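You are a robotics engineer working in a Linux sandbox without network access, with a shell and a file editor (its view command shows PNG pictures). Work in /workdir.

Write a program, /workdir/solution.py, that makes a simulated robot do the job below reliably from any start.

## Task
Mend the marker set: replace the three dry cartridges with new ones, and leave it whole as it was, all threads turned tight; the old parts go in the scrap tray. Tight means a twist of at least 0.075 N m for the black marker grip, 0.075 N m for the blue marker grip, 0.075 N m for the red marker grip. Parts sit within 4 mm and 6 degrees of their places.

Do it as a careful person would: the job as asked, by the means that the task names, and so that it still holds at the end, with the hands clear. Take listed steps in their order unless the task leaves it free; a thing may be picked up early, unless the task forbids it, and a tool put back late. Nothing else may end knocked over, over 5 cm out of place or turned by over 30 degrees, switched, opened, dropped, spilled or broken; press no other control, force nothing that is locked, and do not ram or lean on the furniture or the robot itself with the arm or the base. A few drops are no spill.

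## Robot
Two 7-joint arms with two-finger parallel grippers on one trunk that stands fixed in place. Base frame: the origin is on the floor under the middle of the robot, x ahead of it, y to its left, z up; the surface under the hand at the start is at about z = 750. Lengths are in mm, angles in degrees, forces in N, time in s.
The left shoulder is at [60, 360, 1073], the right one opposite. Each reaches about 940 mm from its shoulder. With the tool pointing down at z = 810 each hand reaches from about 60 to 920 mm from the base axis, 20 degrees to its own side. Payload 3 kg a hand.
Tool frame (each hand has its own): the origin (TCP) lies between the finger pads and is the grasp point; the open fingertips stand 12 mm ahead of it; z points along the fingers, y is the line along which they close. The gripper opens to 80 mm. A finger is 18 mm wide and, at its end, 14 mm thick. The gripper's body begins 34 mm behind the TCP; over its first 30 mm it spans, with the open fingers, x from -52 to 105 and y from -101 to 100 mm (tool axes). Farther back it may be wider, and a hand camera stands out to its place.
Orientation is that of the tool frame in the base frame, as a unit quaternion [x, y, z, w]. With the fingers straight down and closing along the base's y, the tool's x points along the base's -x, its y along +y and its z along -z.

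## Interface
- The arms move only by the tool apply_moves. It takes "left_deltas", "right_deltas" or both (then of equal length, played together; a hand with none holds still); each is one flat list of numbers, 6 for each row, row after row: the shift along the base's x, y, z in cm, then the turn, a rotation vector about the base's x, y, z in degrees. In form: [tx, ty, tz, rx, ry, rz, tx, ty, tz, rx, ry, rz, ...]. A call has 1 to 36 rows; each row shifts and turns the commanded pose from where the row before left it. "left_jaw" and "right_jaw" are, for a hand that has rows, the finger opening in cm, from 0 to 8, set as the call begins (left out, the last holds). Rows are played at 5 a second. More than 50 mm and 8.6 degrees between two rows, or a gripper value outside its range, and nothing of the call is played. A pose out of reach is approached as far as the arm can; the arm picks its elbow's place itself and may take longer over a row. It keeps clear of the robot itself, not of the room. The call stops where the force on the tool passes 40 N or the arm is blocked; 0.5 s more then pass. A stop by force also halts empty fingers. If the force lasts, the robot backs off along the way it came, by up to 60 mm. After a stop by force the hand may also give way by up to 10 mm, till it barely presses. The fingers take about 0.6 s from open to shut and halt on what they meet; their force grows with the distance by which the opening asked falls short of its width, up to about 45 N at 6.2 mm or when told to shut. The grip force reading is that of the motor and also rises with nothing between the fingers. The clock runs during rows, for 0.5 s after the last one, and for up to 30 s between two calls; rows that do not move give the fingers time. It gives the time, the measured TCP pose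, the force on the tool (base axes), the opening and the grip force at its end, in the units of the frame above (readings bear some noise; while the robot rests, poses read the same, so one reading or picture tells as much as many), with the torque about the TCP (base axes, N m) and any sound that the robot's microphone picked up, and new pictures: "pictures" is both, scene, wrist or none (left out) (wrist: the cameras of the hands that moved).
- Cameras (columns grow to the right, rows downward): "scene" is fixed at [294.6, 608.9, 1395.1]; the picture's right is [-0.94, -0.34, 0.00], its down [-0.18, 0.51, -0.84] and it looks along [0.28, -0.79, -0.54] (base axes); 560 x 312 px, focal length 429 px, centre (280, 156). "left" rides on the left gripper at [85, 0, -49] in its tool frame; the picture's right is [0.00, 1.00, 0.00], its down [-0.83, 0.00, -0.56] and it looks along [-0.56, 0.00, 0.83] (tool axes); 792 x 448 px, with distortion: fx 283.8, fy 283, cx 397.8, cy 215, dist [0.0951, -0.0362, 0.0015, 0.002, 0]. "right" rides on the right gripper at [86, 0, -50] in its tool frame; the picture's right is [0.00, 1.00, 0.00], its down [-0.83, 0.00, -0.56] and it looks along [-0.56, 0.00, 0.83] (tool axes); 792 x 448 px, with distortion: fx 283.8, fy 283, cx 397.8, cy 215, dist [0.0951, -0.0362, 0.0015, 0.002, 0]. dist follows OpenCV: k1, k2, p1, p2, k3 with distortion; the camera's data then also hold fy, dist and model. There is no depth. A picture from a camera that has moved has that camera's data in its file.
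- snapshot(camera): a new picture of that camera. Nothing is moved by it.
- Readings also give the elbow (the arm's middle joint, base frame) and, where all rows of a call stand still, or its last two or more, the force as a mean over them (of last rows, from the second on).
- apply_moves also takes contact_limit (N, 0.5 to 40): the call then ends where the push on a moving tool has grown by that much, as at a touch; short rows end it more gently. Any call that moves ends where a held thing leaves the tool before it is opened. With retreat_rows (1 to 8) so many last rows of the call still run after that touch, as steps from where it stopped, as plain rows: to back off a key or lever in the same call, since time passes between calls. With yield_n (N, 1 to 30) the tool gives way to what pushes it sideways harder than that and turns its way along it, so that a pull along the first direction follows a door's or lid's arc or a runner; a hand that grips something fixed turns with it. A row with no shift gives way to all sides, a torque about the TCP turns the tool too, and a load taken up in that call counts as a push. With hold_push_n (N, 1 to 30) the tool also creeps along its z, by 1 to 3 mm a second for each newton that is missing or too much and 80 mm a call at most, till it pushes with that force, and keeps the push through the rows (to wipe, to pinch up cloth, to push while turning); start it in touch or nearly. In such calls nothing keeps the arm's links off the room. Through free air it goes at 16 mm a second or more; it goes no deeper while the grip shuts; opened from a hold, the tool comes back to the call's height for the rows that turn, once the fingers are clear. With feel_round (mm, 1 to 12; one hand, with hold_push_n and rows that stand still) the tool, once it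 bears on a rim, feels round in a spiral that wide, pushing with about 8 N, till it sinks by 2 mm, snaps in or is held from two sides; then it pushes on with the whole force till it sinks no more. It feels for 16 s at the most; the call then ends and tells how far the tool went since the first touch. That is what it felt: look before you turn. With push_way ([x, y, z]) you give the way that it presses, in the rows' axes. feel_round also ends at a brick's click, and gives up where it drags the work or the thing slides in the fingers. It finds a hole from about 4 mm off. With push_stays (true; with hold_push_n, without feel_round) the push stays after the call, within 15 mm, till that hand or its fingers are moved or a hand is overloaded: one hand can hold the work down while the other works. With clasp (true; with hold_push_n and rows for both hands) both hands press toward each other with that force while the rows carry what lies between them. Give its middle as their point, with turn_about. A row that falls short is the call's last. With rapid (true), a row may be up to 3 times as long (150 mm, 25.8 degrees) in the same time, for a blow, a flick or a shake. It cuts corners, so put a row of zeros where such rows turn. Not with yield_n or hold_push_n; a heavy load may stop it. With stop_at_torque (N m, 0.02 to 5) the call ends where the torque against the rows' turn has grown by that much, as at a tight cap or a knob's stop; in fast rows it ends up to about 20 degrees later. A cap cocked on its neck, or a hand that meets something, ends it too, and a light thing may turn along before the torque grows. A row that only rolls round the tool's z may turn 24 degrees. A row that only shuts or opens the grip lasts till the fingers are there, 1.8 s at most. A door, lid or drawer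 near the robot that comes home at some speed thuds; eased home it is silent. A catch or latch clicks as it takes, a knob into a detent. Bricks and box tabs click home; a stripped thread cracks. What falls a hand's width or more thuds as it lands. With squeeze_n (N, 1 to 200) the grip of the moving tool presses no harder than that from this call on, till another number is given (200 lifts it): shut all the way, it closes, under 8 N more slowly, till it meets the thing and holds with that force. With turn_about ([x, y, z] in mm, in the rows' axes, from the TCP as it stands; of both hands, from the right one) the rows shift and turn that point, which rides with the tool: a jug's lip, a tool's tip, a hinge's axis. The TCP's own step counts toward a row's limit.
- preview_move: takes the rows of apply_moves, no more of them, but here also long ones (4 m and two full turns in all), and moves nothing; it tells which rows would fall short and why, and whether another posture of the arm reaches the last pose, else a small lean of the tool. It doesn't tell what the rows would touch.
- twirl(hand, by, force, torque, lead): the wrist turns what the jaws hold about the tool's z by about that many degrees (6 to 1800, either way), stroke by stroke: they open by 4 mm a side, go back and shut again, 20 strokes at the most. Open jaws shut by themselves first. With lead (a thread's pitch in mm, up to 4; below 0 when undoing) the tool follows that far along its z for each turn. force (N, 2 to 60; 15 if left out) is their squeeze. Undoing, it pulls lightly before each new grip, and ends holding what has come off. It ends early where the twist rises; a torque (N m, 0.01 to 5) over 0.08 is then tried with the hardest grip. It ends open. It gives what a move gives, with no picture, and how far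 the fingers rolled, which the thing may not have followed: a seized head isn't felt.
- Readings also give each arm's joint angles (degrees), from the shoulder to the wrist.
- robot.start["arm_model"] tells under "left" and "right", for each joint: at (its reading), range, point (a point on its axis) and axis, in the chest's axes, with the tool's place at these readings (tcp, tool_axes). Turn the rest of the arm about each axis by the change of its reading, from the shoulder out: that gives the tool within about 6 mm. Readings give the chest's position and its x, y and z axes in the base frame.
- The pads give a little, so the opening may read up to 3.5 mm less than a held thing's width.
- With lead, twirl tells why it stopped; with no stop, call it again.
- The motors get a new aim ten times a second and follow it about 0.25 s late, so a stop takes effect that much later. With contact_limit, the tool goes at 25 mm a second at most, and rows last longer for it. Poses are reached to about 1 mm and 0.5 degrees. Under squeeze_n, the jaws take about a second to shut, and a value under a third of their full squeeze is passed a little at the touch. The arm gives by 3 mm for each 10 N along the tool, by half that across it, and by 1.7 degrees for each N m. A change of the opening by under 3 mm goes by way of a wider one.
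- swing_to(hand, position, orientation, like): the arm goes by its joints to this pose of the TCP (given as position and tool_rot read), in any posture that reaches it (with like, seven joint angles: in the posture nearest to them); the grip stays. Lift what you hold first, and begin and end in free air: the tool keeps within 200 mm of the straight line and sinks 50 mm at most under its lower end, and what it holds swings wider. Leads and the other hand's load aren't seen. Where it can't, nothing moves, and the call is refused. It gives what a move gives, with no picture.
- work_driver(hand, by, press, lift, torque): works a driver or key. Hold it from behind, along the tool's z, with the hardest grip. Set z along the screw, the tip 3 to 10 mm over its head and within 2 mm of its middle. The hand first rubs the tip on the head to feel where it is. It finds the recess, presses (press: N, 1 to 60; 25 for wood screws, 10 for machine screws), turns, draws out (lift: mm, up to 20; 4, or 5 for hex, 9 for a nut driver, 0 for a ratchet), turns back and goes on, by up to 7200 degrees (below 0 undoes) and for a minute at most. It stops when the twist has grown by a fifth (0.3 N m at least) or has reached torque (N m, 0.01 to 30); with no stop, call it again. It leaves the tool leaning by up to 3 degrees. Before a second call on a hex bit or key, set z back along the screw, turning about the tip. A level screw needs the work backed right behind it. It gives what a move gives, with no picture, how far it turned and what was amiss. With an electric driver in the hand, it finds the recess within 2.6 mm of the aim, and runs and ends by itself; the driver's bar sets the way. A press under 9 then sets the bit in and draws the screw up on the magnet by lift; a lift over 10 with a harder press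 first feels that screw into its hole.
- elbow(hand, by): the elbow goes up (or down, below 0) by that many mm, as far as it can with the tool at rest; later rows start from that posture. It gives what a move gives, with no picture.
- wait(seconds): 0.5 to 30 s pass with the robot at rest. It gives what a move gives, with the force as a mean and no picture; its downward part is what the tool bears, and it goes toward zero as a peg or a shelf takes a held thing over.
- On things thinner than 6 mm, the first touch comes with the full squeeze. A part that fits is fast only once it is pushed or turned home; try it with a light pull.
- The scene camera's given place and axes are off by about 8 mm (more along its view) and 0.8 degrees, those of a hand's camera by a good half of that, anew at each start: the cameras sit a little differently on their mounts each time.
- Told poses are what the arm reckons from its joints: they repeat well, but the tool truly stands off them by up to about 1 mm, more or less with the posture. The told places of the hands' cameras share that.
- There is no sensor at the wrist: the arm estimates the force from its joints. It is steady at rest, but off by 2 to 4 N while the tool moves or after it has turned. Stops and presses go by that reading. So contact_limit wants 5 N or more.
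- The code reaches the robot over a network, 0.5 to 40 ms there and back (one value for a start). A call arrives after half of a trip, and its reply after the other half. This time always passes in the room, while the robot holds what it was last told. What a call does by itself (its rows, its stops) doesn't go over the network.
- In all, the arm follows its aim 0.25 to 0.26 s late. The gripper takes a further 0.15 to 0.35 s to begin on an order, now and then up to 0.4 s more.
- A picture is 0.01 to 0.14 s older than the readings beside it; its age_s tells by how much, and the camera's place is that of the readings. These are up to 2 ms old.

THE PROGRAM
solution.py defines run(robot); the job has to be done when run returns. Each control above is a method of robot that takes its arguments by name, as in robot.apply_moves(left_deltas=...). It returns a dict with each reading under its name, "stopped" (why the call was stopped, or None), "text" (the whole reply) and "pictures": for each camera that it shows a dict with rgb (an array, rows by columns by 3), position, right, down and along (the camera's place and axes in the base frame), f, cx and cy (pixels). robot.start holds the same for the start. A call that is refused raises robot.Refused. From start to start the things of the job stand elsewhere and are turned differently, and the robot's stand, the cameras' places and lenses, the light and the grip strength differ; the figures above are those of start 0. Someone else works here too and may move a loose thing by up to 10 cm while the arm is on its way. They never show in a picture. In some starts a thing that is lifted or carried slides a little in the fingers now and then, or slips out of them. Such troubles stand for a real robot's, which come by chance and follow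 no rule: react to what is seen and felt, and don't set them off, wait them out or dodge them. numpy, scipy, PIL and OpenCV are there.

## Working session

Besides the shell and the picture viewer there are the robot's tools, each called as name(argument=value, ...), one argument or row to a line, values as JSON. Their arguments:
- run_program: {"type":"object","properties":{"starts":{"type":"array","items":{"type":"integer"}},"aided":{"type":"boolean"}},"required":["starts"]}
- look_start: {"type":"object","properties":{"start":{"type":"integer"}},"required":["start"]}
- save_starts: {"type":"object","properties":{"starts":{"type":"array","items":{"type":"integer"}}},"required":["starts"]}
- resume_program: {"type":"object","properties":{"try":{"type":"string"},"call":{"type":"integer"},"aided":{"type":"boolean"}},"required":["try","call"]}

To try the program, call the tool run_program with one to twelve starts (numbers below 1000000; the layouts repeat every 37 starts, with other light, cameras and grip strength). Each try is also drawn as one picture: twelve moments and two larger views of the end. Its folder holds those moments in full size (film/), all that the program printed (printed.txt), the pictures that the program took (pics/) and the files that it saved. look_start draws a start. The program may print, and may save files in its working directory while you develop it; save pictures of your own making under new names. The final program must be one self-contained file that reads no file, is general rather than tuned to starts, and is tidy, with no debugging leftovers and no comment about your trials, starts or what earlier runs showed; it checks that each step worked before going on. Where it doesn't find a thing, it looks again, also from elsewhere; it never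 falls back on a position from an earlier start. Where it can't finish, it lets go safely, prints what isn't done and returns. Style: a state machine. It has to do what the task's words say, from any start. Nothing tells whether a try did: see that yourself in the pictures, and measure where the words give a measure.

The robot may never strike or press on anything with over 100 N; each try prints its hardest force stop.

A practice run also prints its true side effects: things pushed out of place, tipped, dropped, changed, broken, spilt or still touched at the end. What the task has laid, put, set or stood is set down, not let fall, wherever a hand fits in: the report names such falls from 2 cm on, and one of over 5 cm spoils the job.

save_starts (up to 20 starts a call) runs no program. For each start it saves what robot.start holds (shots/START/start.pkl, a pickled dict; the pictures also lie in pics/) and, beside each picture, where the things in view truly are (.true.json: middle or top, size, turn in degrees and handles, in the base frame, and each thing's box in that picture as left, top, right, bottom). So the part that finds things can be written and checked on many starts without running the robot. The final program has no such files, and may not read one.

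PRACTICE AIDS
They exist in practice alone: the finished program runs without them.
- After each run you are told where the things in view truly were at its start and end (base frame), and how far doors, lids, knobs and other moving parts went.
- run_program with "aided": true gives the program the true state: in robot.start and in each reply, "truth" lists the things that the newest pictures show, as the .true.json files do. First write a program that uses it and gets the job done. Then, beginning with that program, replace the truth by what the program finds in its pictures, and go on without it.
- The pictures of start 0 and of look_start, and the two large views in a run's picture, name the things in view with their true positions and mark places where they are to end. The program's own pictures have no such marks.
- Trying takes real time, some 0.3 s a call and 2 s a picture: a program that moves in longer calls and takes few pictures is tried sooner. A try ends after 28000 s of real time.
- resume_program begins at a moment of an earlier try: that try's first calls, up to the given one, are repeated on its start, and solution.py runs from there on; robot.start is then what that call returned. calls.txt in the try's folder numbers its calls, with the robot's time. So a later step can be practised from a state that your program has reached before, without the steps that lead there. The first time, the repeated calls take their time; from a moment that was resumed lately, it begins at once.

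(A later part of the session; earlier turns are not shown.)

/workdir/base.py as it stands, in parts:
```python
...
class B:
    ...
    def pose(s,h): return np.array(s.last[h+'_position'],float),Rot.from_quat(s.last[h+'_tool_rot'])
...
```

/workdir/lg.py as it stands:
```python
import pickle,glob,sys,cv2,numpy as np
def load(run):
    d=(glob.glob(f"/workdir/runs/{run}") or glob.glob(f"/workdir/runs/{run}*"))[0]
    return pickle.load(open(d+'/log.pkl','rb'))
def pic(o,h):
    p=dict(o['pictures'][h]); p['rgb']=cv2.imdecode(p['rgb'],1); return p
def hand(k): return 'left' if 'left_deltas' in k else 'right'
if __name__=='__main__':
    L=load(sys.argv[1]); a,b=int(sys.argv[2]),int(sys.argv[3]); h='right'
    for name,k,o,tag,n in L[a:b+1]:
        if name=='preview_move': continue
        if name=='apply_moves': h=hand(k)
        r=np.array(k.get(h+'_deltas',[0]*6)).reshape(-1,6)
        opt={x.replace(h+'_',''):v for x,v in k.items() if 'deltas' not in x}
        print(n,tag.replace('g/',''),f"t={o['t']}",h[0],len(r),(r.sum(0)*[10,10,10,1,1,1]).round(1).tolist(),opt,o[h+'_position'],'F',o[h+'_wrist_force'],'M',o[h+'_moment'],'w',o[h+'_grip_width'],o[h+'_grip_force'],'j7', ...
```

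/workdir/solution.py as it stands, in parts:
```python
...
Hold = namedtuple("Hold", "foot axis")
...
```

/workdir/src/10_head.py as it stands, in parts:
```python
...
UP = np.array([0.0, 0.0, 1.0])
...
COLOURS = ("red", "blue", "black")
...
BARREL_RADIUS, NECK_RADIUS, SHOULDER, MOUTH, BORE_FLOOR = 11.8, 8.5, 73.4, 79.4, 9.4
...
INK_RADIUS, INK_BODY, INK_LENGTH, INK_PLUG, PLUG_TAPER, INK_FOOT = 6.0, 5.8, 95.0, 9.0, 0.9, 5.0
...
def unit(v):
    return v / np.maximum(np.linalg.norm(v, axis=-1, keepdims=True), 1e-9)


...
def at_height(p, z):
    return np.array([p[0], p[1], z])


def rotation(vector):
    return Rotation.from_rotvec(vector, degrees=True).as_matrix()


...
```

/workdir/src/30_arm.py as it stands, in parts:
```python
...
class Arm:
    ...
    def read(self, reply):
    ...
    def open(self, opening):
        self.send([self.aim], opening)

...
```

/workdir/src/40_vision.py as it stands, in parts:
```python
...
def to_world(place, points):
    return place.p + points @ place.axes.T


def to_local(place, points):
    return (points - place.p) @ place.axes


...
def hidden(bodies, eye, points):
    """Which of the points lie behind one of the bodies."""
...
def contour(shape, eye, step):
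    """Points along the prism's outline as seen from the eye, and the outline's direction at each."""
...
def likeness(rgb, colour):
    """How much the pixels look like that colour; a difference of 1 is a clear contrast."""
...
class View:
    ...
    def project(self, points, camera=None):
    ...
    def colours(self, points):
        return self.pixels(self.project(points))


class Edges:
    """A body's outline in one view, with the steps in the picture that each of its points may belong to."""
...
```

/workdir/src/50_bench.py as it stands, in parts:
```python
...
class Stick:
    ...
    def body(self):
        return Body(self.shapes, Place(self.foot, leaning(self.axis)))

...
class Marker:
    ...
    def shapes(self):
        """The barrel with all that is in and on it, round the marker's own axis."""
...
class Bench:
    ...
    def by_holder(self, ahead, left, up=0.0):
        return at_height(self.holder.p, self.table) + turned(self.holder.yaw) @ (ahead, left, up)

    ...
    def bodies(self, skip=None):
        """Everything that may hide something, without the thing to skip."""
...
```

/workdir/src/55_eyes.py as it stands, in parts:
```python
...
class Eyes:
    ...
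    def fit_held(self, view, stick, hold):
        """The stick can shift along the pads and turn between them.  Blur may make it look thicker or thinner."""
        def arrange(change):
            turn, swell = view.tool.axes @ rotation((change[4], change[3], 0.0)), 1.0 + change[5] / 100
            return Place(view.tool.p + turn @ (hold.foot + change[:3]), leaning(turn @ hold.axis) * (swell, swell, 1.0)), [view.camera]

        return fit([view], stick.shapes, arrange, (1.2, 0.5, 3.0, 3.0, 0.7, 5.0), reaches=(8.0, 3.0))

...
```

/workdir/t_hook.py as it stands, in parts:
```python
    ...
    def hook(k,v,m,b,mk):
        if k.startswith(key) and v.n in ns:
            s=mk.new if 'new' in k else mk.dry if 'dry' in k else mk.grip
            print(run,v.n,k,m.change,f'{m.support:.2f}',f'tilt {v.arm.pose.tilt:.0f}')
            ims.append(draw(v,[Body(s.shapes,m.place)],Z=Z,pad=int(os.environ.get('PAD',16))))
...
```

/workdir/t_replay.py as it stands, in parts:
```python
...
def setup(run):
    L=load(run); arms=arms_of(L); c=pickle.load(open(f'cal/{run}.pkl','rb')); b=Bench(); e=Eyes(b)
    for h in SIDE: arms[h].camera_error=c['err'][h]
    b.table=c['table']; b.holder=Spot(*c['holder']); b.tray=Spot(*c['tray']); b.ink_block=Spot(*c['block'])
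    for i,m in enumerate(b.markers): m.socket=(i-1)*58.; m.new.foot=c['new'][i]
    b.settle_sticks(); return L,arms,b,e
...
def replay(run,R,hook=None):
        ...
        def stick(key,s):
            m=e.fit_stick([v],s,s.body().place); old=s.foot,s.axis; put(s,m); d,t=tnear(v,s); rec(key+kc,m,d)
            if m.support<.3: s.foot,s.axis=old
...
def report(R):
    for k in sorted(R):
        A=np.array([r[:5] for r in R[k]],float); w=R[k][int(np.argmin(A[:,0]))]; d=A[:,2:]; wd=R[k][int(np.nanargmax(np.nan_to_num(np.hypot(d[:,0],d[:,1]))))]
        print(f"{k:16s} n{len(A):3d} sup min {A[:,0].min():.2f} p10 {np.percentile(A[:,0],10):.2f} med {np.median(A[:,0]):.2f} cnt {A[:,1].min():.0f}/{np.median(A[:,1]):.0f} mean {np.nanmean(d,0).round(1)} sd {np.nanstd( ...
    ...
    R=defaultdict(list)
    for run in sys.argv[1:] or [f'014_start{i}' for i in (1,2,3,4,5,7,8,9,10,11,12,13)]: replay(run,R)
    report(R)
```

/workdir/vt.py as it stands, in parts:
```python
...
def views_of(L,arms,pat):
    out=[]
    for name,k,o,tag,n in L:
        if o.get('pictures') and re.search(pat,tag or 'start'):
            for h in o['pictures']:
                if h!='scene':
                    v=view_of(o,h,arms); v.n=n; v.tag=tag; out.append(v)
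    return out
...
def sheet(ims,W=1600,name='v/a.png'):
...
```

View /workdir/v/a.png

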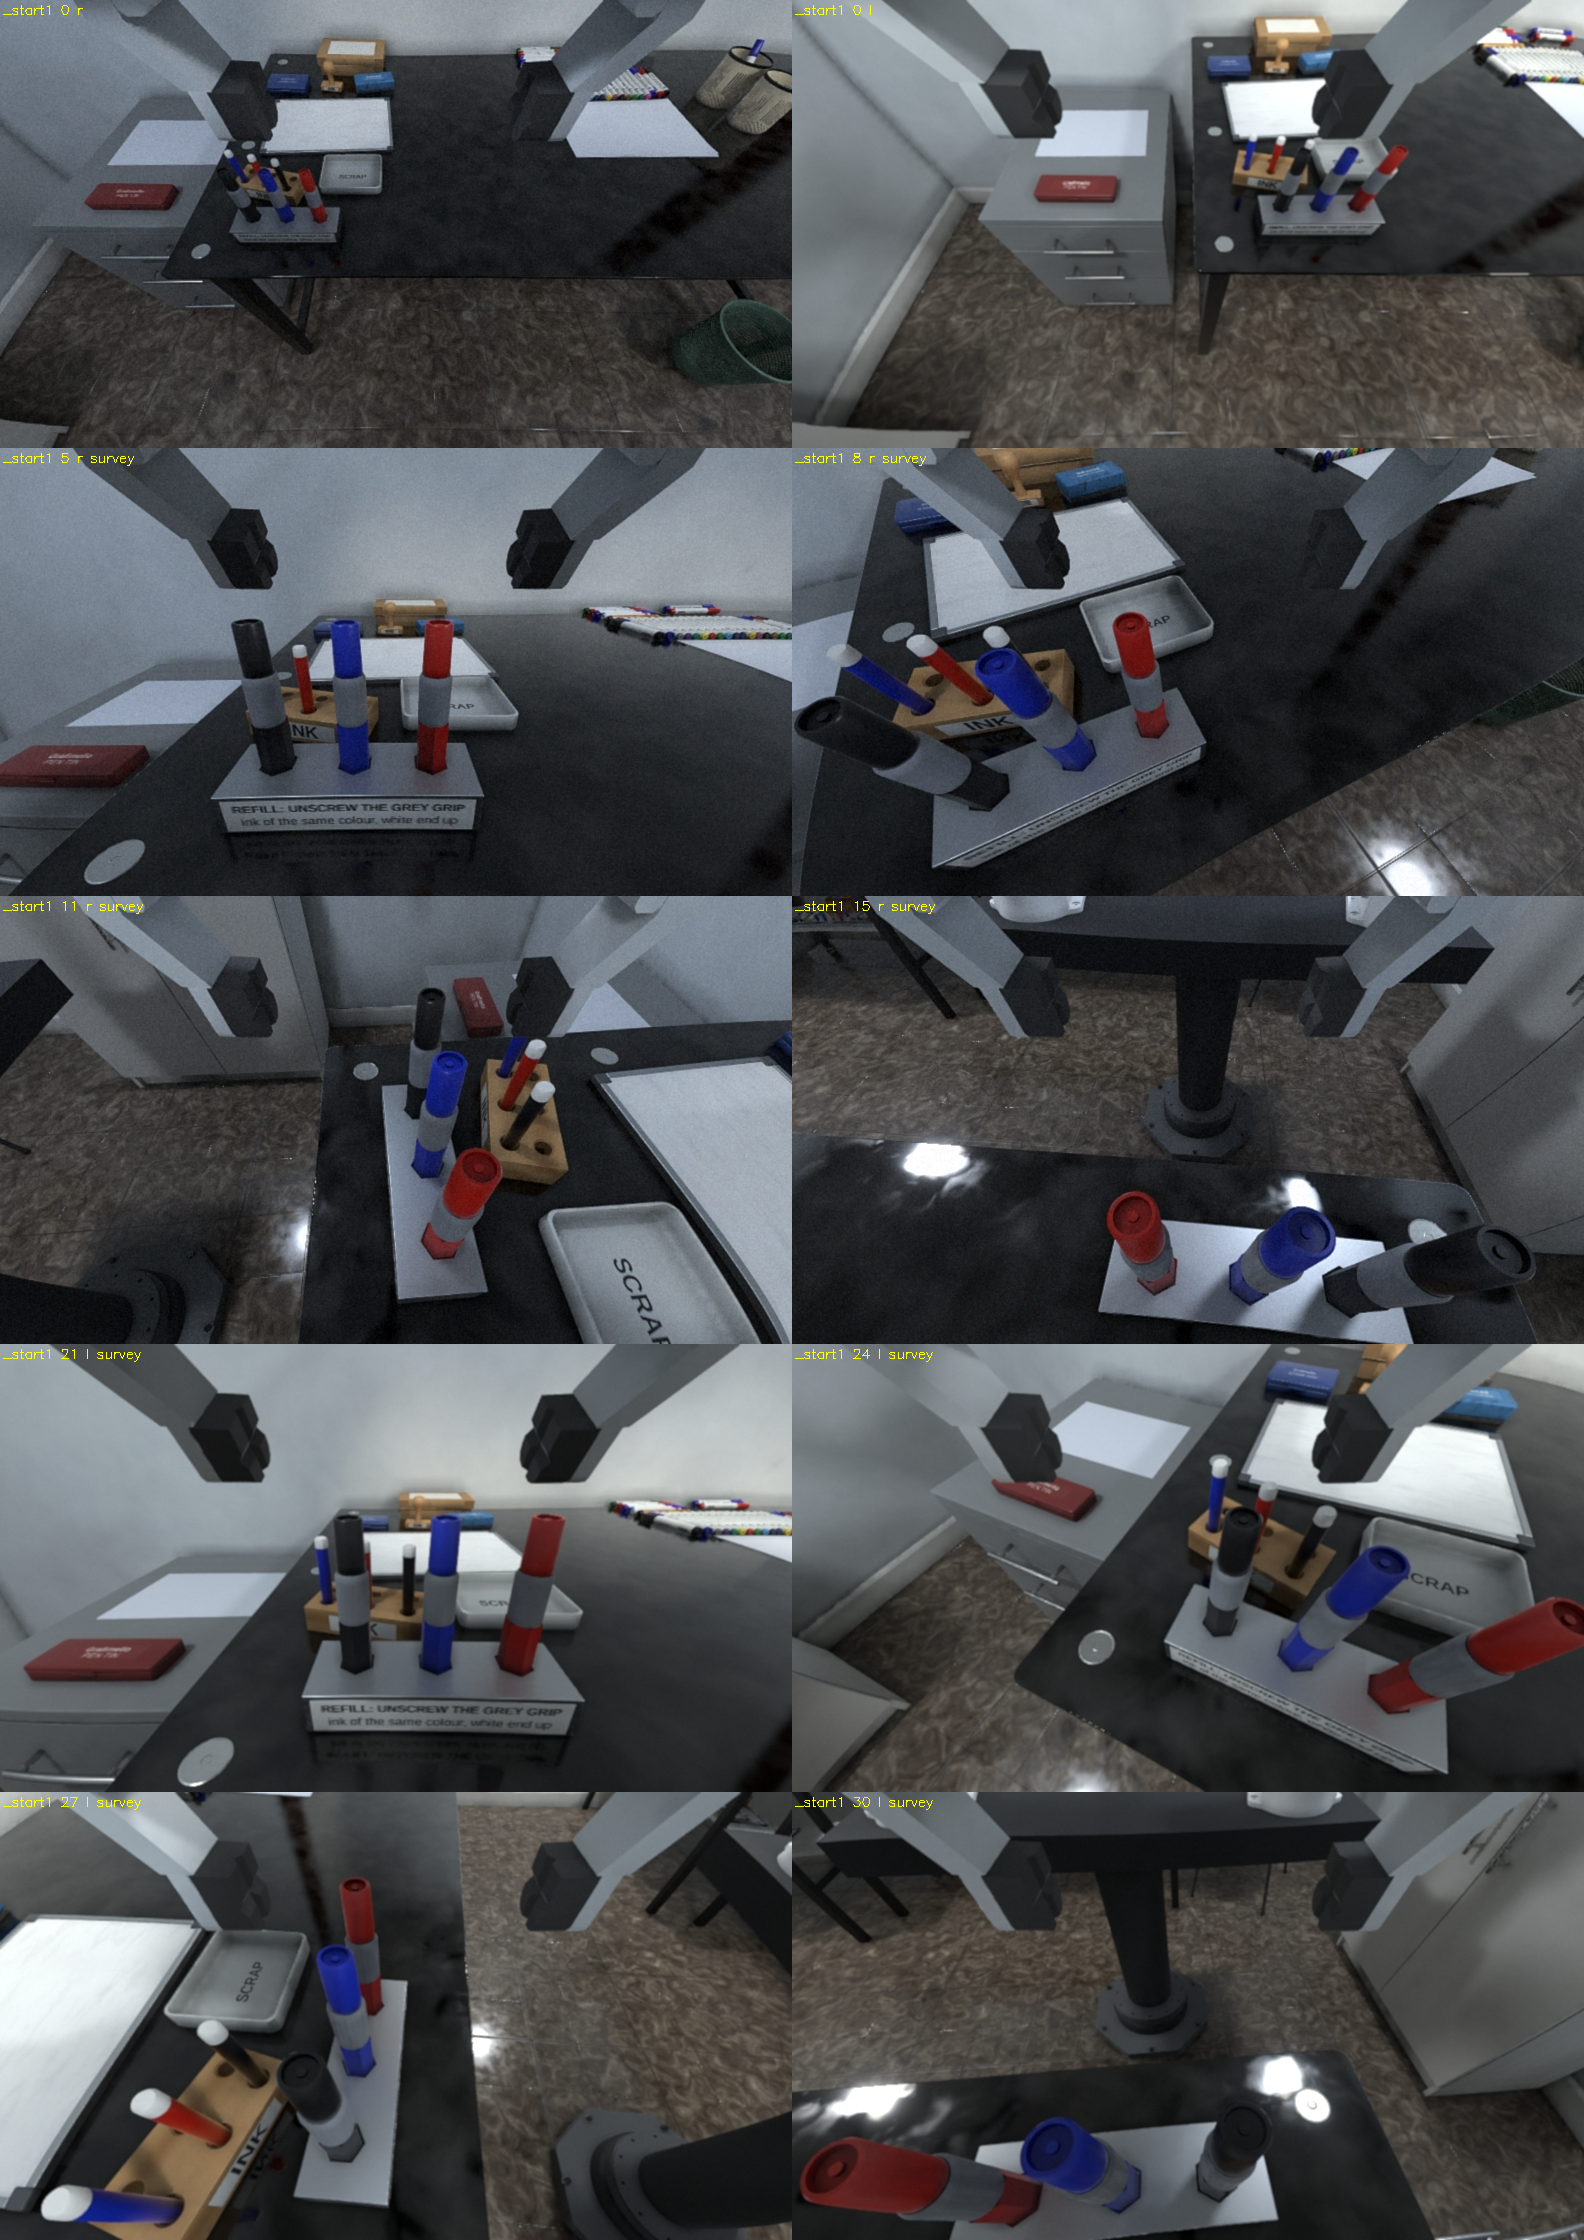

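```bash
cd /workdir && cat > t_map.py <<'E'
from t_replay import *
ims=[]
for run in ['014_start%d'%i for i in (1,2,3,4,5,7,8,9)]:
    L,arms,b,e=setup(run); V=views_of(L,arms,'^start$|survey')
    line=np.arange(-300,301,3.)
    P=b.by_holder(0,0)+np.stack([*np.meshgrid(-line[40:160],-line,indexing='ij'),np.zeros((120,len(line)))],-1)
    C=[]
    for v in V:
        c=v.colours(P); h=hidden(b.bodies(),v.camera.p,P.reshape(-1,3)).reshape(P.shape[:2]); c[h]=np.nan
        ring=b.by_holder(0,0)+np.array([[x,y,0] for x in (-50,-45,45) for y in range(-130,131,10)]+[[x,y,0] for x in range(-40,41,10) for y in (-110,110,-125,125)])
        rc=v.colours(ring); rc[hidden(b.bodies(),v.camera.p,ring)]=np.nan
        ref=np.nanmedian(rc,0)
        C.append(np.log((c+5)/(ref+5)))
    C=np.array(C); M=np.nanmedian(C,0); M=np.nan_to_num(M,nan=-2)
    im=np.clip(70*np.exp(M),0,255).astype(np.uint8)[:,:,::-1]
    ch=cv2.blur((M[...,0]-M[...,2]).astype(np.float32),(3,3)); br=cv2.blur(M.mean(-1).astype(np.float32),(3,3))
    m=((np.abs(ch)<0.1)&(np.abs(br)<0.6)).astype(np.uint8)*255
    ims+= [cv2.resize(im,None,fx=2,fy=2), cv2.resize(np.dstack([m]*3),None,fx=2,fy=2)]
sheet(ims,W=1610)
E
OMP_NUM_THREADS=1 python3 t_map.py 2>&1 | grep -v -i warn | tail -5
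```

```text
  C=np.array(C); M=np.nanmedian(C,0); M=np.nan_to_num(M,nan=-2)
```

View /workdir/v/a.png

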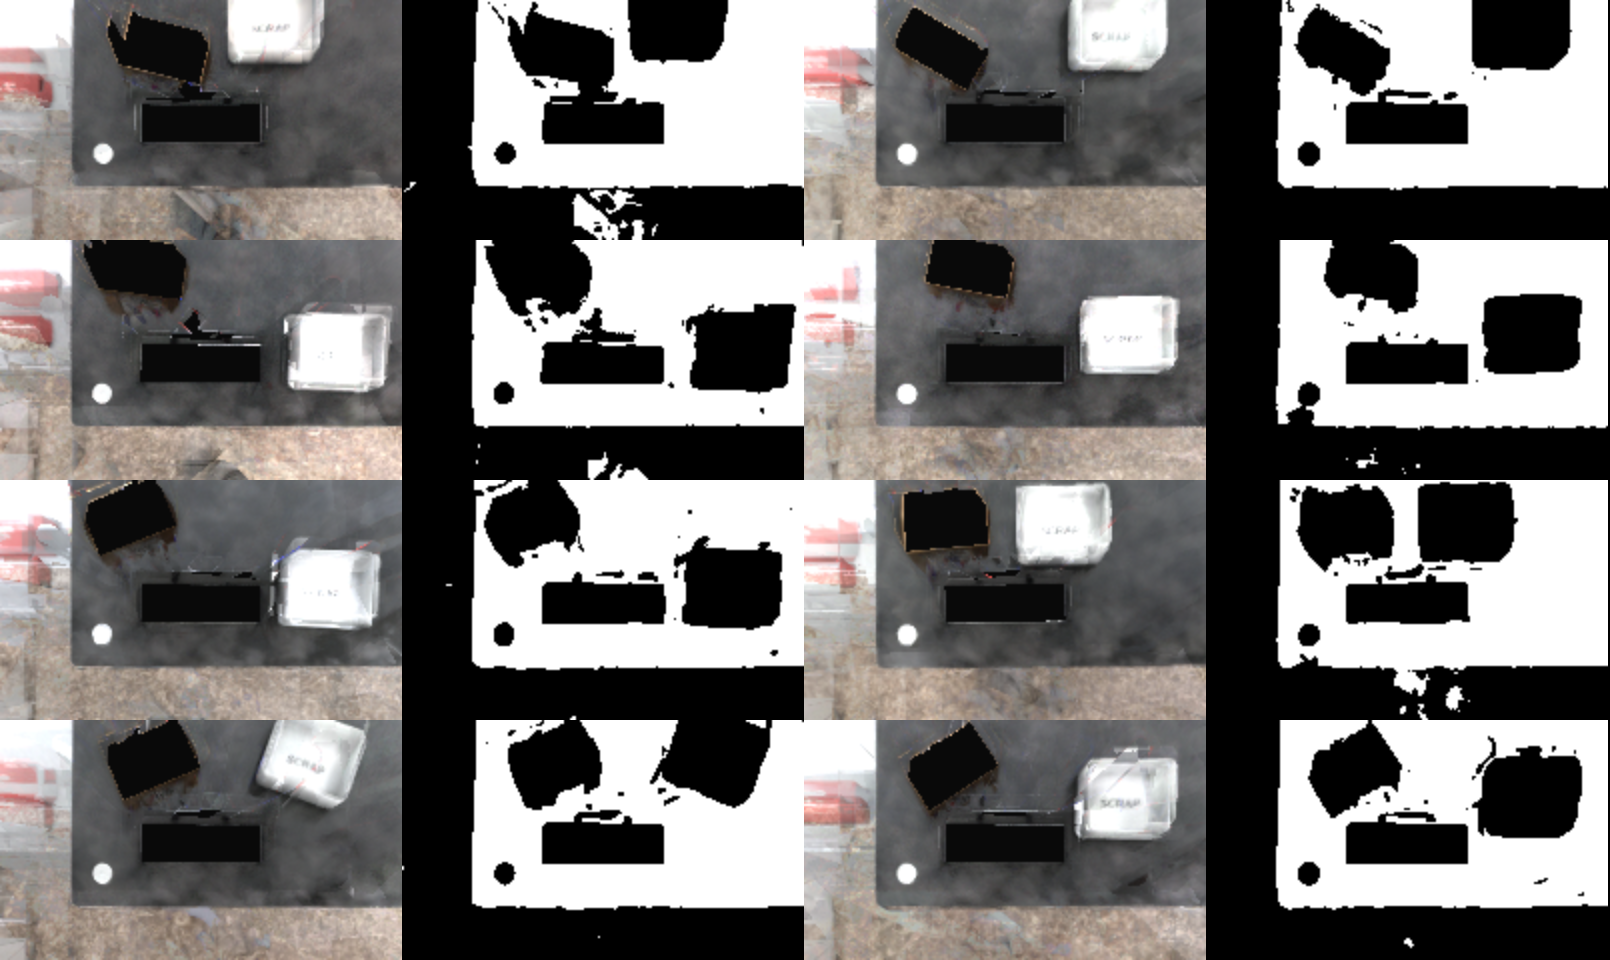

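```bash
cd /workdir && cp -r src src_014 && cat > t_band.py <<'E'
from t_replay import *
for run in ['014_start%d'%i for i in (1,2,3,4,5,7,8,9,10,11,12,13)]:
    L,arms,b,e=setup(run); out=''
    for v in views_of(L,arms,r':(g/)?unscrew$'):
        mk=b.markers[COLOURS.index(v.tag.split(':')[0])]
        foot=at_height(v.tool.p,b.table); front=unit(at_height(v.camera.p-foot,0)); side=np.cross(UP,front)
        def w(r,zs): return np.nanmedian(likeness(v.colours(np.array([foot+r*front+s*side+z*UP for z in zs for s in (-2,0,2)])),'white'))
        base=w(BARREL_RADIUS-1,(50,56,62))
        out+=f" {mk.colour}: "+' '.join(f'{w(INK_BODY,[z])-base:.1f}' for z in range(76,96,2))
    print(run[9:],out)
E
OMP_NUM_THREADS=1 python3 t_band.py 2>&1 | tail -14; CROP=296,100,496,330 Z=1.3 NC=6 python3 sh.py 014_start1 ':(g/)?unscrew$' 014_start2 ':(g/)?unscrew$' 014_start3 ':(g/)?unscrew$' 014_start4 ':(g/)?unscrew$'
```

```text
1  red: 0.2 0.4 1.0 2.0 2.3 2.4 2.4 2.2 1.9 1.7 blue: -0.4 0.1 1.0 1.7 2.0 2.1 2.1 2.0 1.5 1.5 black: -0.3 -0.2 0.8 1.5 2.0 2.2 2.2 2.2 1.6 1.6
2  red: 0.2 0.7 1.3 1.8 1.9 1.9 1.8 1.2 1.2 1.2 blue: 0.2 0.6 1.4 2.1 2.3 2.3 2.3 1.9 1.6 1.6 black: -0.4 0.1 1.3 2.0 2.4 2.4 2.4 2.4 1.8 1.9
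3  red: 0.5 1.1 1.9 2.1 2.1 2.1 2.1 2.1 1.4 1.4 blue: 0.5 1.2 2.1 2.6 2.6 2.6 2.6 2.3 1.9 1.9 black: 1.3 2.1 2.6 2.7 2.7 2.7 2.6 2.0 1.9 1.9
4  red: -0.1 0.5 1.2 2.1 2.2 2.2 2.2 1.6 1.6 1.5 blue: 0.3 0.8 1.5 2.1 2.4 2.4 2.4 2.1 1.7 1.8 black: -0.2 0.4 1.5 2.1 2.4 2.4 2.4 2.1 1.8 2.0
5  red: 0.3 0.9 1.8 2.1 2.1 2.2 2.2 1.7 1.8 1.7 blue: 0.5 1.2 1.9 2.3 2.2 2.3 2.2 1.7 1.7 1.7 black: -0.2 0.6 1.8 2.2 2.5 2.5 2.5 2.3 2.0 2.1
7  red: 0.5 0.5 1.2 1.9 2.3 2.4 2.3 2.2 1.7 1.8 blue: 0.0 1.0 1.7 2.1 2.2 2.2 2.2 2.0 1.5 1.6 black: -0.1 0.9 1.6 2.1 2.3 2.3 2.2 1.6 1.6 1.6
8  red: 0.1 0.6 1.1 2.0 2.5 2.5 2.4 2.5 2.4 1.9 blue: -0.1 0.7 1.7 2.2 2.4 2.4 2.4 2.5 1.9 1.9 black: -0.0 1.0 1.9 2.3 2.5 2.6 2.5 2.3 1.9 2.0
9  red: 0.5 1.2 2.0 2.3 2.2 2.3 2.2 1.8 1.8 1.8 blue: 0.6 1.3 2.1 2.3 2.3 2.3 2.0 1.8 1.8 1.8 black: 0.4 1.2 1.7 2.1 2.2 2.1 2.1 1.6 1.5 1.5
10  red: 0.6 1.2 1.8 2.2 2.2 2.2 2.2 1.6 1.5 1.6 blue: 0.4 1.3 1.8 2.1 2.2 2.3 2.2 1.8 1.7 1.7 black: 0.2 1.2 1.8 2.2 2.3 2.3 2.2 1.7 1.6 1.6
11  red: 0.1 0.5 1.2 1.9 2.3 2.3 2.3 2.3 2.0 1.8 blue: -0.1 0.9 1.5 2.0 2.2 2.2 2.2 2.2 1.5 1.5 black: -0.1 0.8 1.5 2.1 2.5 2.5 2.4 2.2 1.7 1.8
12  red: -0.1 0.4 1.3 1.9 2.0 2.0 2.0 1.6 1.5 1.5 blue: 0.5 1.2 2.0 2.1 2.1 2.1 2.1 1.7 1.6 1.5 black: -0.4 0.4 1.4 1.8 2.1 2.1 2.1 2.1 1.7 1.5
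13  red: 1.0 1.8 2.4 2.6 2.6 2.6 2.4 2.1 2.1 2.1 blue: 1.5 2.0 2.3 2.4 2.3 2.3 2.0 1.8 1.8 1.9 black: -0.3 0.5 1.3 1.8 2.2 2.3 2.4 2.0 1.7 1.7
12
```

View /workdir/v/a.png

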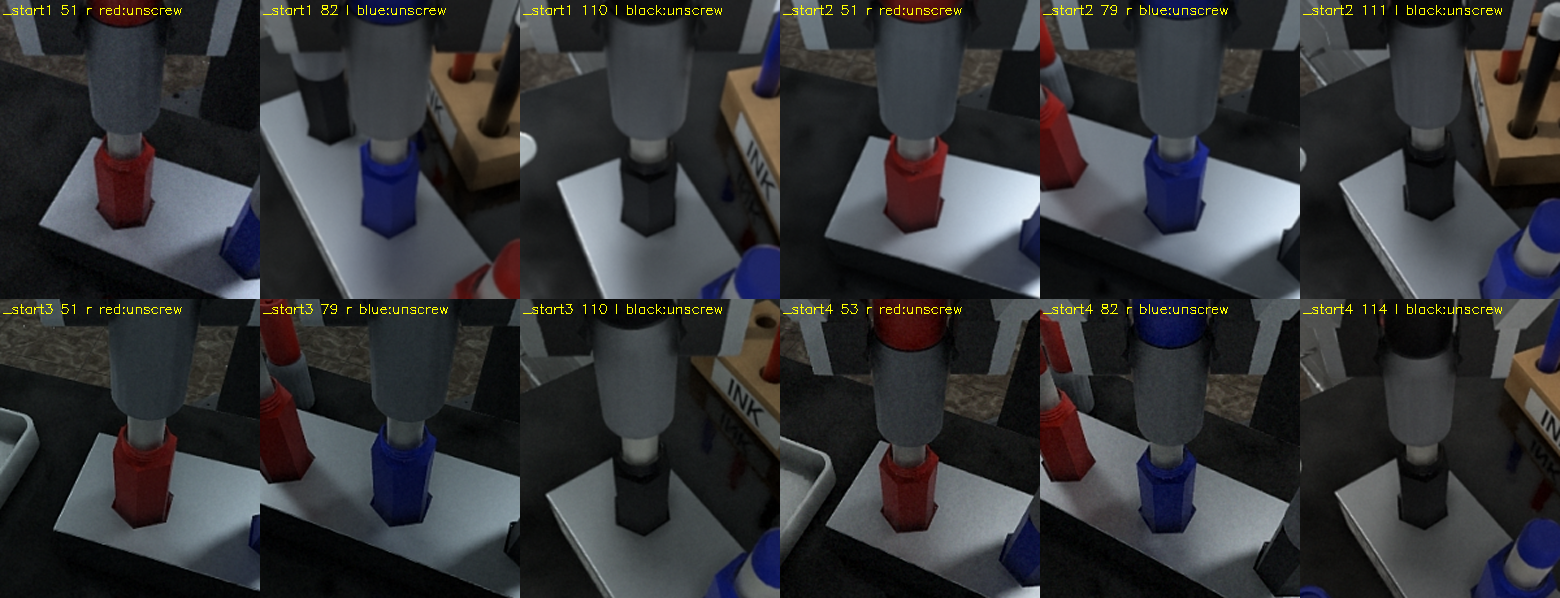

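```bash
cd /workdir && cat > t_held.py <<'E'
from t_replay import *
import itertools
# simulate slides: give the fitter a wrong expectation, see whether it comes back to the plain fit
def score(m,base): return m.support*m.count/max(m.count,base)
def multi(e,v,s,hold,thr,pen):
    first=e.fit_held(v,s,hold); best,bs=first,first.support
    if first.support<thr:
        for slide,turn in product((0.0,-4,4,8,12,-8,-12),(0,-5,5,-10,10)):
            ax=rotation((0,turn,0)); m=e.fit_held(v,s,Hold(ax@(hold.foot-slide*hold.axis),ax@hold.axis))
            sc=score(m,0.8*first.count)-pen-0.005*(abs(slide)+abs(turn)/2)
            if sc>bs: best,bs=m,sc
    return best
R=defaultdict(list)
class E2(Eyes):
    def held_match(self,v,s,h):
        m=self.fit_held(v,s,h); key=s.kind+('K' if s.colour=='black' else 'C')
        for slide,turn in ((0,0),(5,0),(10,0),(0,6),(4,-6)):
            ax=rotation((0,turn,0)); h2=Hold(ax@(h.foot+slide*h.axis),ax@h.axis)
            a=self.fit_held(v,s,h2); b=multi(self,v,s,h2,0.8,0.08)
            R[key,slide,turn].append((a.support,np.linalg.norm((a.place.p-m.place.p)[:2]),abs((a.place.p-m.place.p)[2]),b.support,np.linalg.norm((b.place.p-m.place.p)[:2]),abs((b.place.p-m.place.p)[2])))
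        return m
import t_replay
t_replay.Eyes=E2
for run in sys.argv[1:]: replay('014_start'+run,defaultdict(list))
for k in sorted(R):
    A=np.array(R[k]); print(k,len(A),f'single sup {np.median(A[:,0]):.2f} bad xy {(A[:,1]>1.5).sum()} z {(A[:,2]>2).sum()} | multi sup {np.median(A[:,3]):.2f} bad xy {(A[:,4]>1.5).sum()} z {(A[:,5]>2).sum()}')
E
export OMP_NUM_THREADS=1; time python3 t_held.py 1 2 3 4 5 7 2>&1 | tail -40
```

```text
Traceback (most recent call last):
  File "/workdir/t_held.py", line 24, in <module>
    for run in sys.argv[1:]: replay('014_start'+run,defaultdict(list))
                             ~~~~~~^^^^^^^^^^^^^^^^^^^^^^^^^^^^^^^^^^^
  File "/workdir/t_replay.py", line 38, in replay
    elif st=='park': held('held_grip',mk.grip)
                     ~~~~^^^^^^^^^^^^^^^^^^^^^
  File "/workdir/t_replay.py", line 35, in held
    s.place='hand'; h=held_at(s,angle); m=e.held_match(v,s,h); put(s,m); d,t=tnear(v,s); d=d@turned(v.arm.pose.yaw)
                                          ~~~~~~~~~~~~^^^^^^^
  File "/workdir/t_held.py", line 19, in held_match
    a=self.fit_held(v,s,h2); b=multi(self,v,s,h2,0.8,0.08)
                               ~~~~~^^^^^^^^^^^^^^^^^^^^^^
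  File "/workdir/t_held.py", line 10, in multi
    sc=score(m,0.8*first.count)-pen-0.005*(abs(slide)+abs(turn)/2)
       ~~~~~^^^^^^^^^^^^^^^^^^^
  File "/workdir/t_held.py", line 4, in score
    def score(m,base): return m.support*m.count/max(m.count,base)
                              ~~~~~~~~~~~~~~~~~^~~~~~~~~~~~~~~~~~
ZeroDivisionError: float division by zero
real	0m2.387s
user	0m2.311s
sys	0m0.072s
```

```bash
cd /workdir && sed -i 's/max(m.count,base)/max(m.count,base,1)/' t_held.py && cat > t_x.py <<'E'
from t_replay import *
class E2(Eyes):
    def held_match(self,v,s,h):
        m=self.fit_held(v,s,h)
        print(s.name,v.tag,v.n,f'{v.arm.pose.tilt:.0f}',m.change,m.support,m.count, v.width, v.arm.width)
        return m
import t_replay
t_replay.Eyes=E2
replay('014_start1',defaultdict(list))
E
python3 t_x.py
```

```text
red grip red:park 55 0 [-0.14 -0.44 -0.15 -1.25 -0.12  0.1 ] 0.7182447897208916 133.5 21.4 21.4
blue grip blue:park 86 -0 [0. 0. 0. 0. 0. 0.] 0.0 0.0 21.6 21.6
black grip black:park 114 -0 [-0.21  0.54  0.55 -1.   -0.07  0.13] 0.7868172821347117 109.9 21.4 21.4
dry red cartridge red:scrap 134 30 [-0.04 -0.22  0.63 -0.05 -0.04 -1.18] 0.5932706330592433 45.0 11.1 11.1
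dry blue cartridge blue:scrap 152 22 [-0.03 -0.09  0.73  0.19 -0.   -1.16] 0.6067716518857076 42.5 11.1 11.1
dry black cartridge black:scrap 170 22 [-0.08 -0.05  0.41 -0.47 -0.01 -1.41] 0.75 13.0 11.1 11.1
new red cartridge red:insert 191 5 [-0.85  0.4   1.45 -0.07 -0.07  1.34] 0.832968954331059 147.5 11.1 11.1
new blue cartridge blue:insert 209 5 [-0.72  0.65  0.06 -0.46 -0.08  0.13] 0.7740741402188444 158.0 11.3 11.3
new black cartridge black:insert 227 5 [-0.03  0.32  0.   -0.45 -0.07 -0.41] 0.6903936427726619 87.8 11.3 11.3
red grip red:fit 246 0 [ 0.08 -0.42  0.99 -0.35 -0.06 -1.36] 0.6824417764132243 110.5 21.4 21.4
blue grip blue:fit 288 -0 [-0.04  0.88  0.6  -0.65  0.27  0.26] 0.8468459628914532 149.0 21.4 21.4
black grip black:fit 326 -0 [-0.17  0.71  0.11 -1.01  0.08  0.37] 0.8178064996932669 111.90000000000003 21.4 21.4
```

```bash
cd /workdir && cat > t_x.py <<'E'
from t_replay import *
class E2(Eyes):
    def held_match(self,v,s,h):
        m=self.fit_held(v,s,h)
        if v.n==86:
            print(h,m.place,v.camera,v.tool)
            e=Edges(v,v.camera,Body(s.shapes,m.place),[],3.0); print(len(e.at))
            pts,_=contour(s.shapes[0],to_local(m.place,v.camera.p),2.0); W=to_world(m.place,pts)
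            print(v.project(W)[::10], hidden([Body(s.shapes,m.place)],v.camera.p,W).mean(), np.isnan(v.colours(W)[:,0]).mean())
            cv2.imwrite('v/a.png',np.hstack([v.raw[:,:,::-1],np.nan_to_num(v.rgb,nan=255).astype(np.uint8)[:,:,::-1]]))
        return m
import t_replay
t_replay.Eyes=E2
replay('014_start1',defaultdict(list))
E
python3 t_x.py
```

```text
Hold(foot=array([ 0.15,  0.  , 38.5 ]), axis=array([-0., -0., -1.])) Place(p=array([661.32,  28.29, 845.9 ]), axes=array([[ 1.  , -0.  ,  0.01],
       [-0.  ,  1.  ,  0.01],
       [-0.01, -0.01,  1.  ]])) Place(p=array([586.31,   9.86, 929.03]), axes=array([[-0.26,  0.8 ,  0.54],
       [ 0.97,  0.21,  0.14],
       [-0.  ,  0.56, -0.83]])) Place(p=array([661.6,  28.5, 884.4]), axes=array([[-0.97, -0.25, -0.  ],
       [-0.25,  0.97, -0.  ],
       [ 0.  , -0.  , -1.  ]]))
87
[[422.34 255.23]
 [381.27 240.73]
 [412.39 359.16]
 [363.99 352.86]
 [425.42 280.54]
 [431.32 332.78]
 [361.81 296.8 ]] 0.19117647058823528 0.22058823529411764
```

```bash
cd /workdir && cat > t_x.py <<'E'
from t_replay import *
class E2(Eyes):
    def held_match(self,v,s,h):
        m=self.fit_held(v,s,h)
        if v.n==86:
            print(m)
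            for reach in (8.,3.):
                e=Edges(v,v.camera,Body(s.shapes,m.place),(),reach); print(len(e.at), e.worth.sum(), e.weight.sum())
        return m
import t_replay
t_replay.Eyes=E2
replay('014_start1',defaultdict(list))
E
python3 t_x.py; python3 t_x.py | tail -3
```

```text
Match(place=Place(p=array([661.32,  28.29, 845.9 ]), axes=array([[ 1.  , -0.  ,  0.01],
       [-0.  ,  1.  ,  0.01],
       [-0.01, -0.01,  1.  ]])), change=array([0., 0., 0., 0., 0., 0.]), support=0.0, count=0.0)
87 153.0 65.86319
87 153.0 42.329117
       [-0.01, -0.01,  1.  ]])), change=array([0., 0., 0., 0., 0., 0.]), support=0.0, count=0.0)
87 153.0 65.86319
87 153.0 42.329117
```

```bash
cd /workdir && cat > t_x.py <<'E'
from t_replay import *
import vt
class E2(Eyes):
    def held_match(self,v,s,h):
        if v.n==86:
            old=vt.Edges
            class E3(old):
                def __init__(s_,view,camera,body,others,reach):
                    old.__init__(s_,view,camera,body,others,reach); print(reach,body.place,len(s_.at),s_.at.min(0,initial=1e9),s_.at.max(0,initial=-1e9))
                def shift(s_,p,c):
                    r=old.shift(s_,p,c); print(np.abs(r).max(initial=0)); return r
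            vt.Edges=E3; self.fit_held(v,s,h); vt.Edges=old
        return self.fit_held(v,s,h)
import t_replay
t_replay.Eyes=E2
replay('014_start1',defaultdict(list))
E
python3 t_x.py
```

```text
8.0 Place(p=array([661.32,  28.29, 845.9 ]), axes=array([[ 1.  , -0.  ,  0.01],
       [-0.  ,  1.  ,  0.01],
       [-0.01, -0.01,  1.  ]])) 87 [360.36 238.16] [429.53 389.09]
0.11559779100724593
0.20149878637116045
0.17133605657127227
0.05316288666845905
0.0848197567779545
0.018155721684444705
3.0 Place(p=array([658.94,  27.62, 844.53]), axes=array([[ 0.92, -0.  ,  0.07],
       [-0.  ,  0.93,  0.02],
       [-0.06, -0.02,  1.  ]])) 0 [1.e+09 1.e+09] [-1.e+09 -1.e+09]
0.0
0.0
0.0
0.0
0.0
0.0
```

```bash
cd /workdir && python3 - <<'E'
import re
p='src/40_vision.py'; s=open(p).read()
s=s.replace("    return (points - place.p) @ place.axes\n","    return (points - place.p) @ np.linalg.inv(place.axes).T\n")
open(p,'w').write(s)
p='src/55_eyes.py'; s=open(p).read()
s=s.replace("1.0 + change[5] / 100","1.0 + change[5] / stick.radius").replace("(1.2, 0.5, 3.0, 3.0, 0.7, 5.0)","(1.2, 0.5, 3.0, 3.0, 0.7, 0.25)")
open(p,'w').write(s)
E
export OMP_NUM_THREADS=1; (time python3 t_held.py 1 2 3 4 5 7 2>&1 | tail -40) > /tmp/h1.txt 2>&1 &
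cat > t_x.py <<'E'
from t_replay import *
import t_replay
class E2(Eyes):
    def held_match(self,v,s,h): return self.fit_held(v,s,h)
t_replay.Eyes=E2
R=defaultdict(list)
for i in (1,2,3,4,5,7,8,9,10,11,12,13): replay(f'014_start{i}',R)
report({k:v for k,v in R.items() if 'held' in k})
E
python3 t_x.py; wait; cat /tmp/h1.txt
```

```text
held_dryC        n 24 sup min 0.12 p10 0.30 med 0.58 cnt 90/115 mean [-0.3  0.  -0.6] sd [0.8 0.5 0.4] max [1.7 1.1 1.6] nan 0 w 8#152 d 3#157
held_dryC_tip    n 24 sup min 0.12 p10 0.30 med 0.58 cnt 90/115 mean [-0.7  0.1 -0.3] sd [0.9 0.5 0.3] max [2.9 1.1 0.8] nan 0 w 8#152 d 8#152
held_dryK        n 12 sup min 0.17 p10 0.37 med 0.72 cnt 67/96 mean [-0.2  0.1  0. ] sd [0.8 0.4 0.8] max [1.8 0.6 1.7] nan 0 w 1#170 d 3#175
held_dryK_tip    n 12 sup min 0.17 p10 0.37 med 0.72 cnt 67/96 mean [ 0.   0.1 -0.2] sd [1.1 0.6 0.2] max [3.  1.  0.4] nan 0 w 1#170 d 11#171
held_gripC       n 48 sup min 0.37 p10 0.44 med 0.72 cnt 120/136 mean [ 0.2  0.1 -1.1] sd [0.6 0.8 0.7] max [1.5 1.8 2.5] nan 0 w 5#84 d 10#251
held_gripC_tip   n 48 sup min 0.37 p10 0.44 med 0.72 cnt 120/136 mean [ 0.4  0.1 -0.7] sd [0.8 0.5 0.7] max [2.6 1.2 2.4] nan 0 w 5#84 d 8#86
held_gripK       n 24 sup min 0.67 p10 0.71 med 0.83 cnt 89/100 mean [ 0.1  0.2 -0.6] sd [0.5 0.7 0.8] max [1.1 2.  2.2] nan 0 w 10#112 d 3#114
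held_gripK_tip   n 24 sup min 0.67 p10 0.71 med 0.83 cnt 89/100 mean [ 0.6  0.2 -0.5] sd [0.3 0.5 0.8] max [1.6 1.1 2. ] nan 0 w 10#112 d 3#333
held_newC        n 24 sup min 0.70 p10 0.74 med 0.86 cnt 120/138 mean [ 0.6  0.1 -0.4] sd [0.6 0.9 0.8] max [1.5 2.4 2.7] nan 0 w 11#192 d 3#196
held_newC_tip    n 24 sup min 0.70 p10 0.74 med 0.86 cnt 120/138 mean [ 0.7 -0.1 -0.5] sd [0.8 0.6 0.7] max [2.1 1.3 2.3] nan 0 w 11#192 d 11#192
held_newK        n 12 sup min 0.49 p10 0.51 med 0.56 cnt 75/82 mean [ 0.4  0.1 -0.5] sd [0.4 0.5 0.7] max [1.2 1.  2. ] nan 0 w 10#234 d 12#241
held_newK_tip    n 12 sup min 0.49 p10 0.51 med 0.56 cnt 75/82 mean [ 0.5  0.  -0.7] sd [0.7 0.6 0.6] max [1.6 1.  1.7] nan 0 w 10#234 d 13#236
('dryC', 0, 0) 12 single sup 0.58 bad xy 0 z 0 | multi sup 0.58 bad xy 1 z 1
('dryC', 0, 6) 12 single sup 0.46 bad xy 10 z 11 | multi sup 0.66 bad xy 6 z 7
('dryC', 4, -6) 12 single sup 0.40 bad xy 10 z 10 | multi sup 0.64 bad xy 9 z 4
('dryC', 5, 0) 12 single sup 0.57 bad xy 12 z 2 | multi sup 0.57 bad xy 12 z 2
('dryC', 10, 0) 12 single sup 0.52 bad xy 12 z 11 | multi sup 0.55 bad xy 12 z 8
('dryK', 0, 0) 6 single sup 0.67 bad xy 0 z 0 | multi sup 0.74 bad xy 2 z 2
('dryK', 0, 6) 6 single sup 0.55 bad xy 6 z 6 | multi sup 0.77 bad xy 4 z 2
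('dryK', 4, -6) 6 single sup 0.22 bad xy 3 z 5 | multi sup 0.78 bad xy 6 z 3
('dryK', 5, 0) 6 single sup 0.68 bad xy 6 z 4 | multi sup 0.76 bad xy 6 z 5
('dryK', 10, 0) 6 single sup 0.76 bad xy 6 z 6 | multi sup 0.76 bad xy 6 z 6
('gripC', 0, 0) 24 single sup 0.73 bad xy 0 z 0 | multi sup 0.73 bad xy 0 z 0
('gripC', 0, 6) 24 single sup 0.69 bad xy 6 z 0 | multi sup 0.69 bad xy 6 z 0
('gripC', 4, -6) 24 single sup 0.29 bad xy 3 z 17 | multi sup 0.73 bad xy 3 z 2
('gripC', 5, 0) 24 single sup 0.46 bad xy 19 z 20 | multi sup 0.72 bad xy 2 z 1
('gripC', 10, 0) 24 single sup 0.25 bad xy 16 z 24 | multi sup 0.72 bad xy 3 z 1
('gripK', 0, 0) 12 single sup 0.81 bad xy 0 z 0 | multi sup 0.81 bad xy 0 z 0
('gripK', 0, 6) 12 single sup 0.76 bad xy 1 z 0 | multi sup 0.80 bad xy 0 z 0
('gripK', 4, -6) 12 single sup 0.60 bad xy 0 z 3 | multi sup 0.81 bad xy 0 z 0
('gripK', 5, 0) 12 single sup 0.67 bad xy 5 z 4 | multi sup 0.78 bad xy 1 z 1
('gripK', 10, 0) 12 single sup 0.32 bad xy 8 z 12 | multi sup 0.82 bad xy 0 z 0
('newC', 0, 0) 12 single sup 0.84 bad xy 0 z 0 | multi sup 0.84 bad xy 0 z 0
('newC', 0, 6) 12 single sup 0.61 bad xy 12 z 0 | multi sup 0.85 bad xy 0 z 0
('newC', 4, -6) 12 single sup 0.55 bad xy 7 z 12 | multi sup 0.83 bad xy 1 z 1
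('newC', 5, 0) 12 single sup 0.67 bad xy 12 z 12 | multi sup 0.82 bad xy 3 z 3
('newC', 10, 0) 12 single sup 0.58 bad xy 11 z 12 | multi sup 0.84 bad xy 0 z 1
('newK', 0, 0) 6 single sup 0.56 bad xy 0 z 0 | multi sup 0.59 bad xy 1 z 0
('newK', 0, 6) 6 single sup 0.52 bad xy 6 z 0 | multi sup 0.59 bad xy 5 z 0
('newK', 4, -6) 6 single sup 0.37 bad xy 6 z 6 | multi sup 0.62 bad xy 4 z 1
('newK', 5, 0) 6 single sup 0.36 bad xy 5 z 6 | multi sup 0.60 bad xy 3 z 2
('newK', 10, 0) 6 single sup 0.32 bad xy 4 z 6 | multi sup 0.59 bad xy 4 z 2

real	2m17.317s
user	2m15.603s
sys	0m0.551s
```

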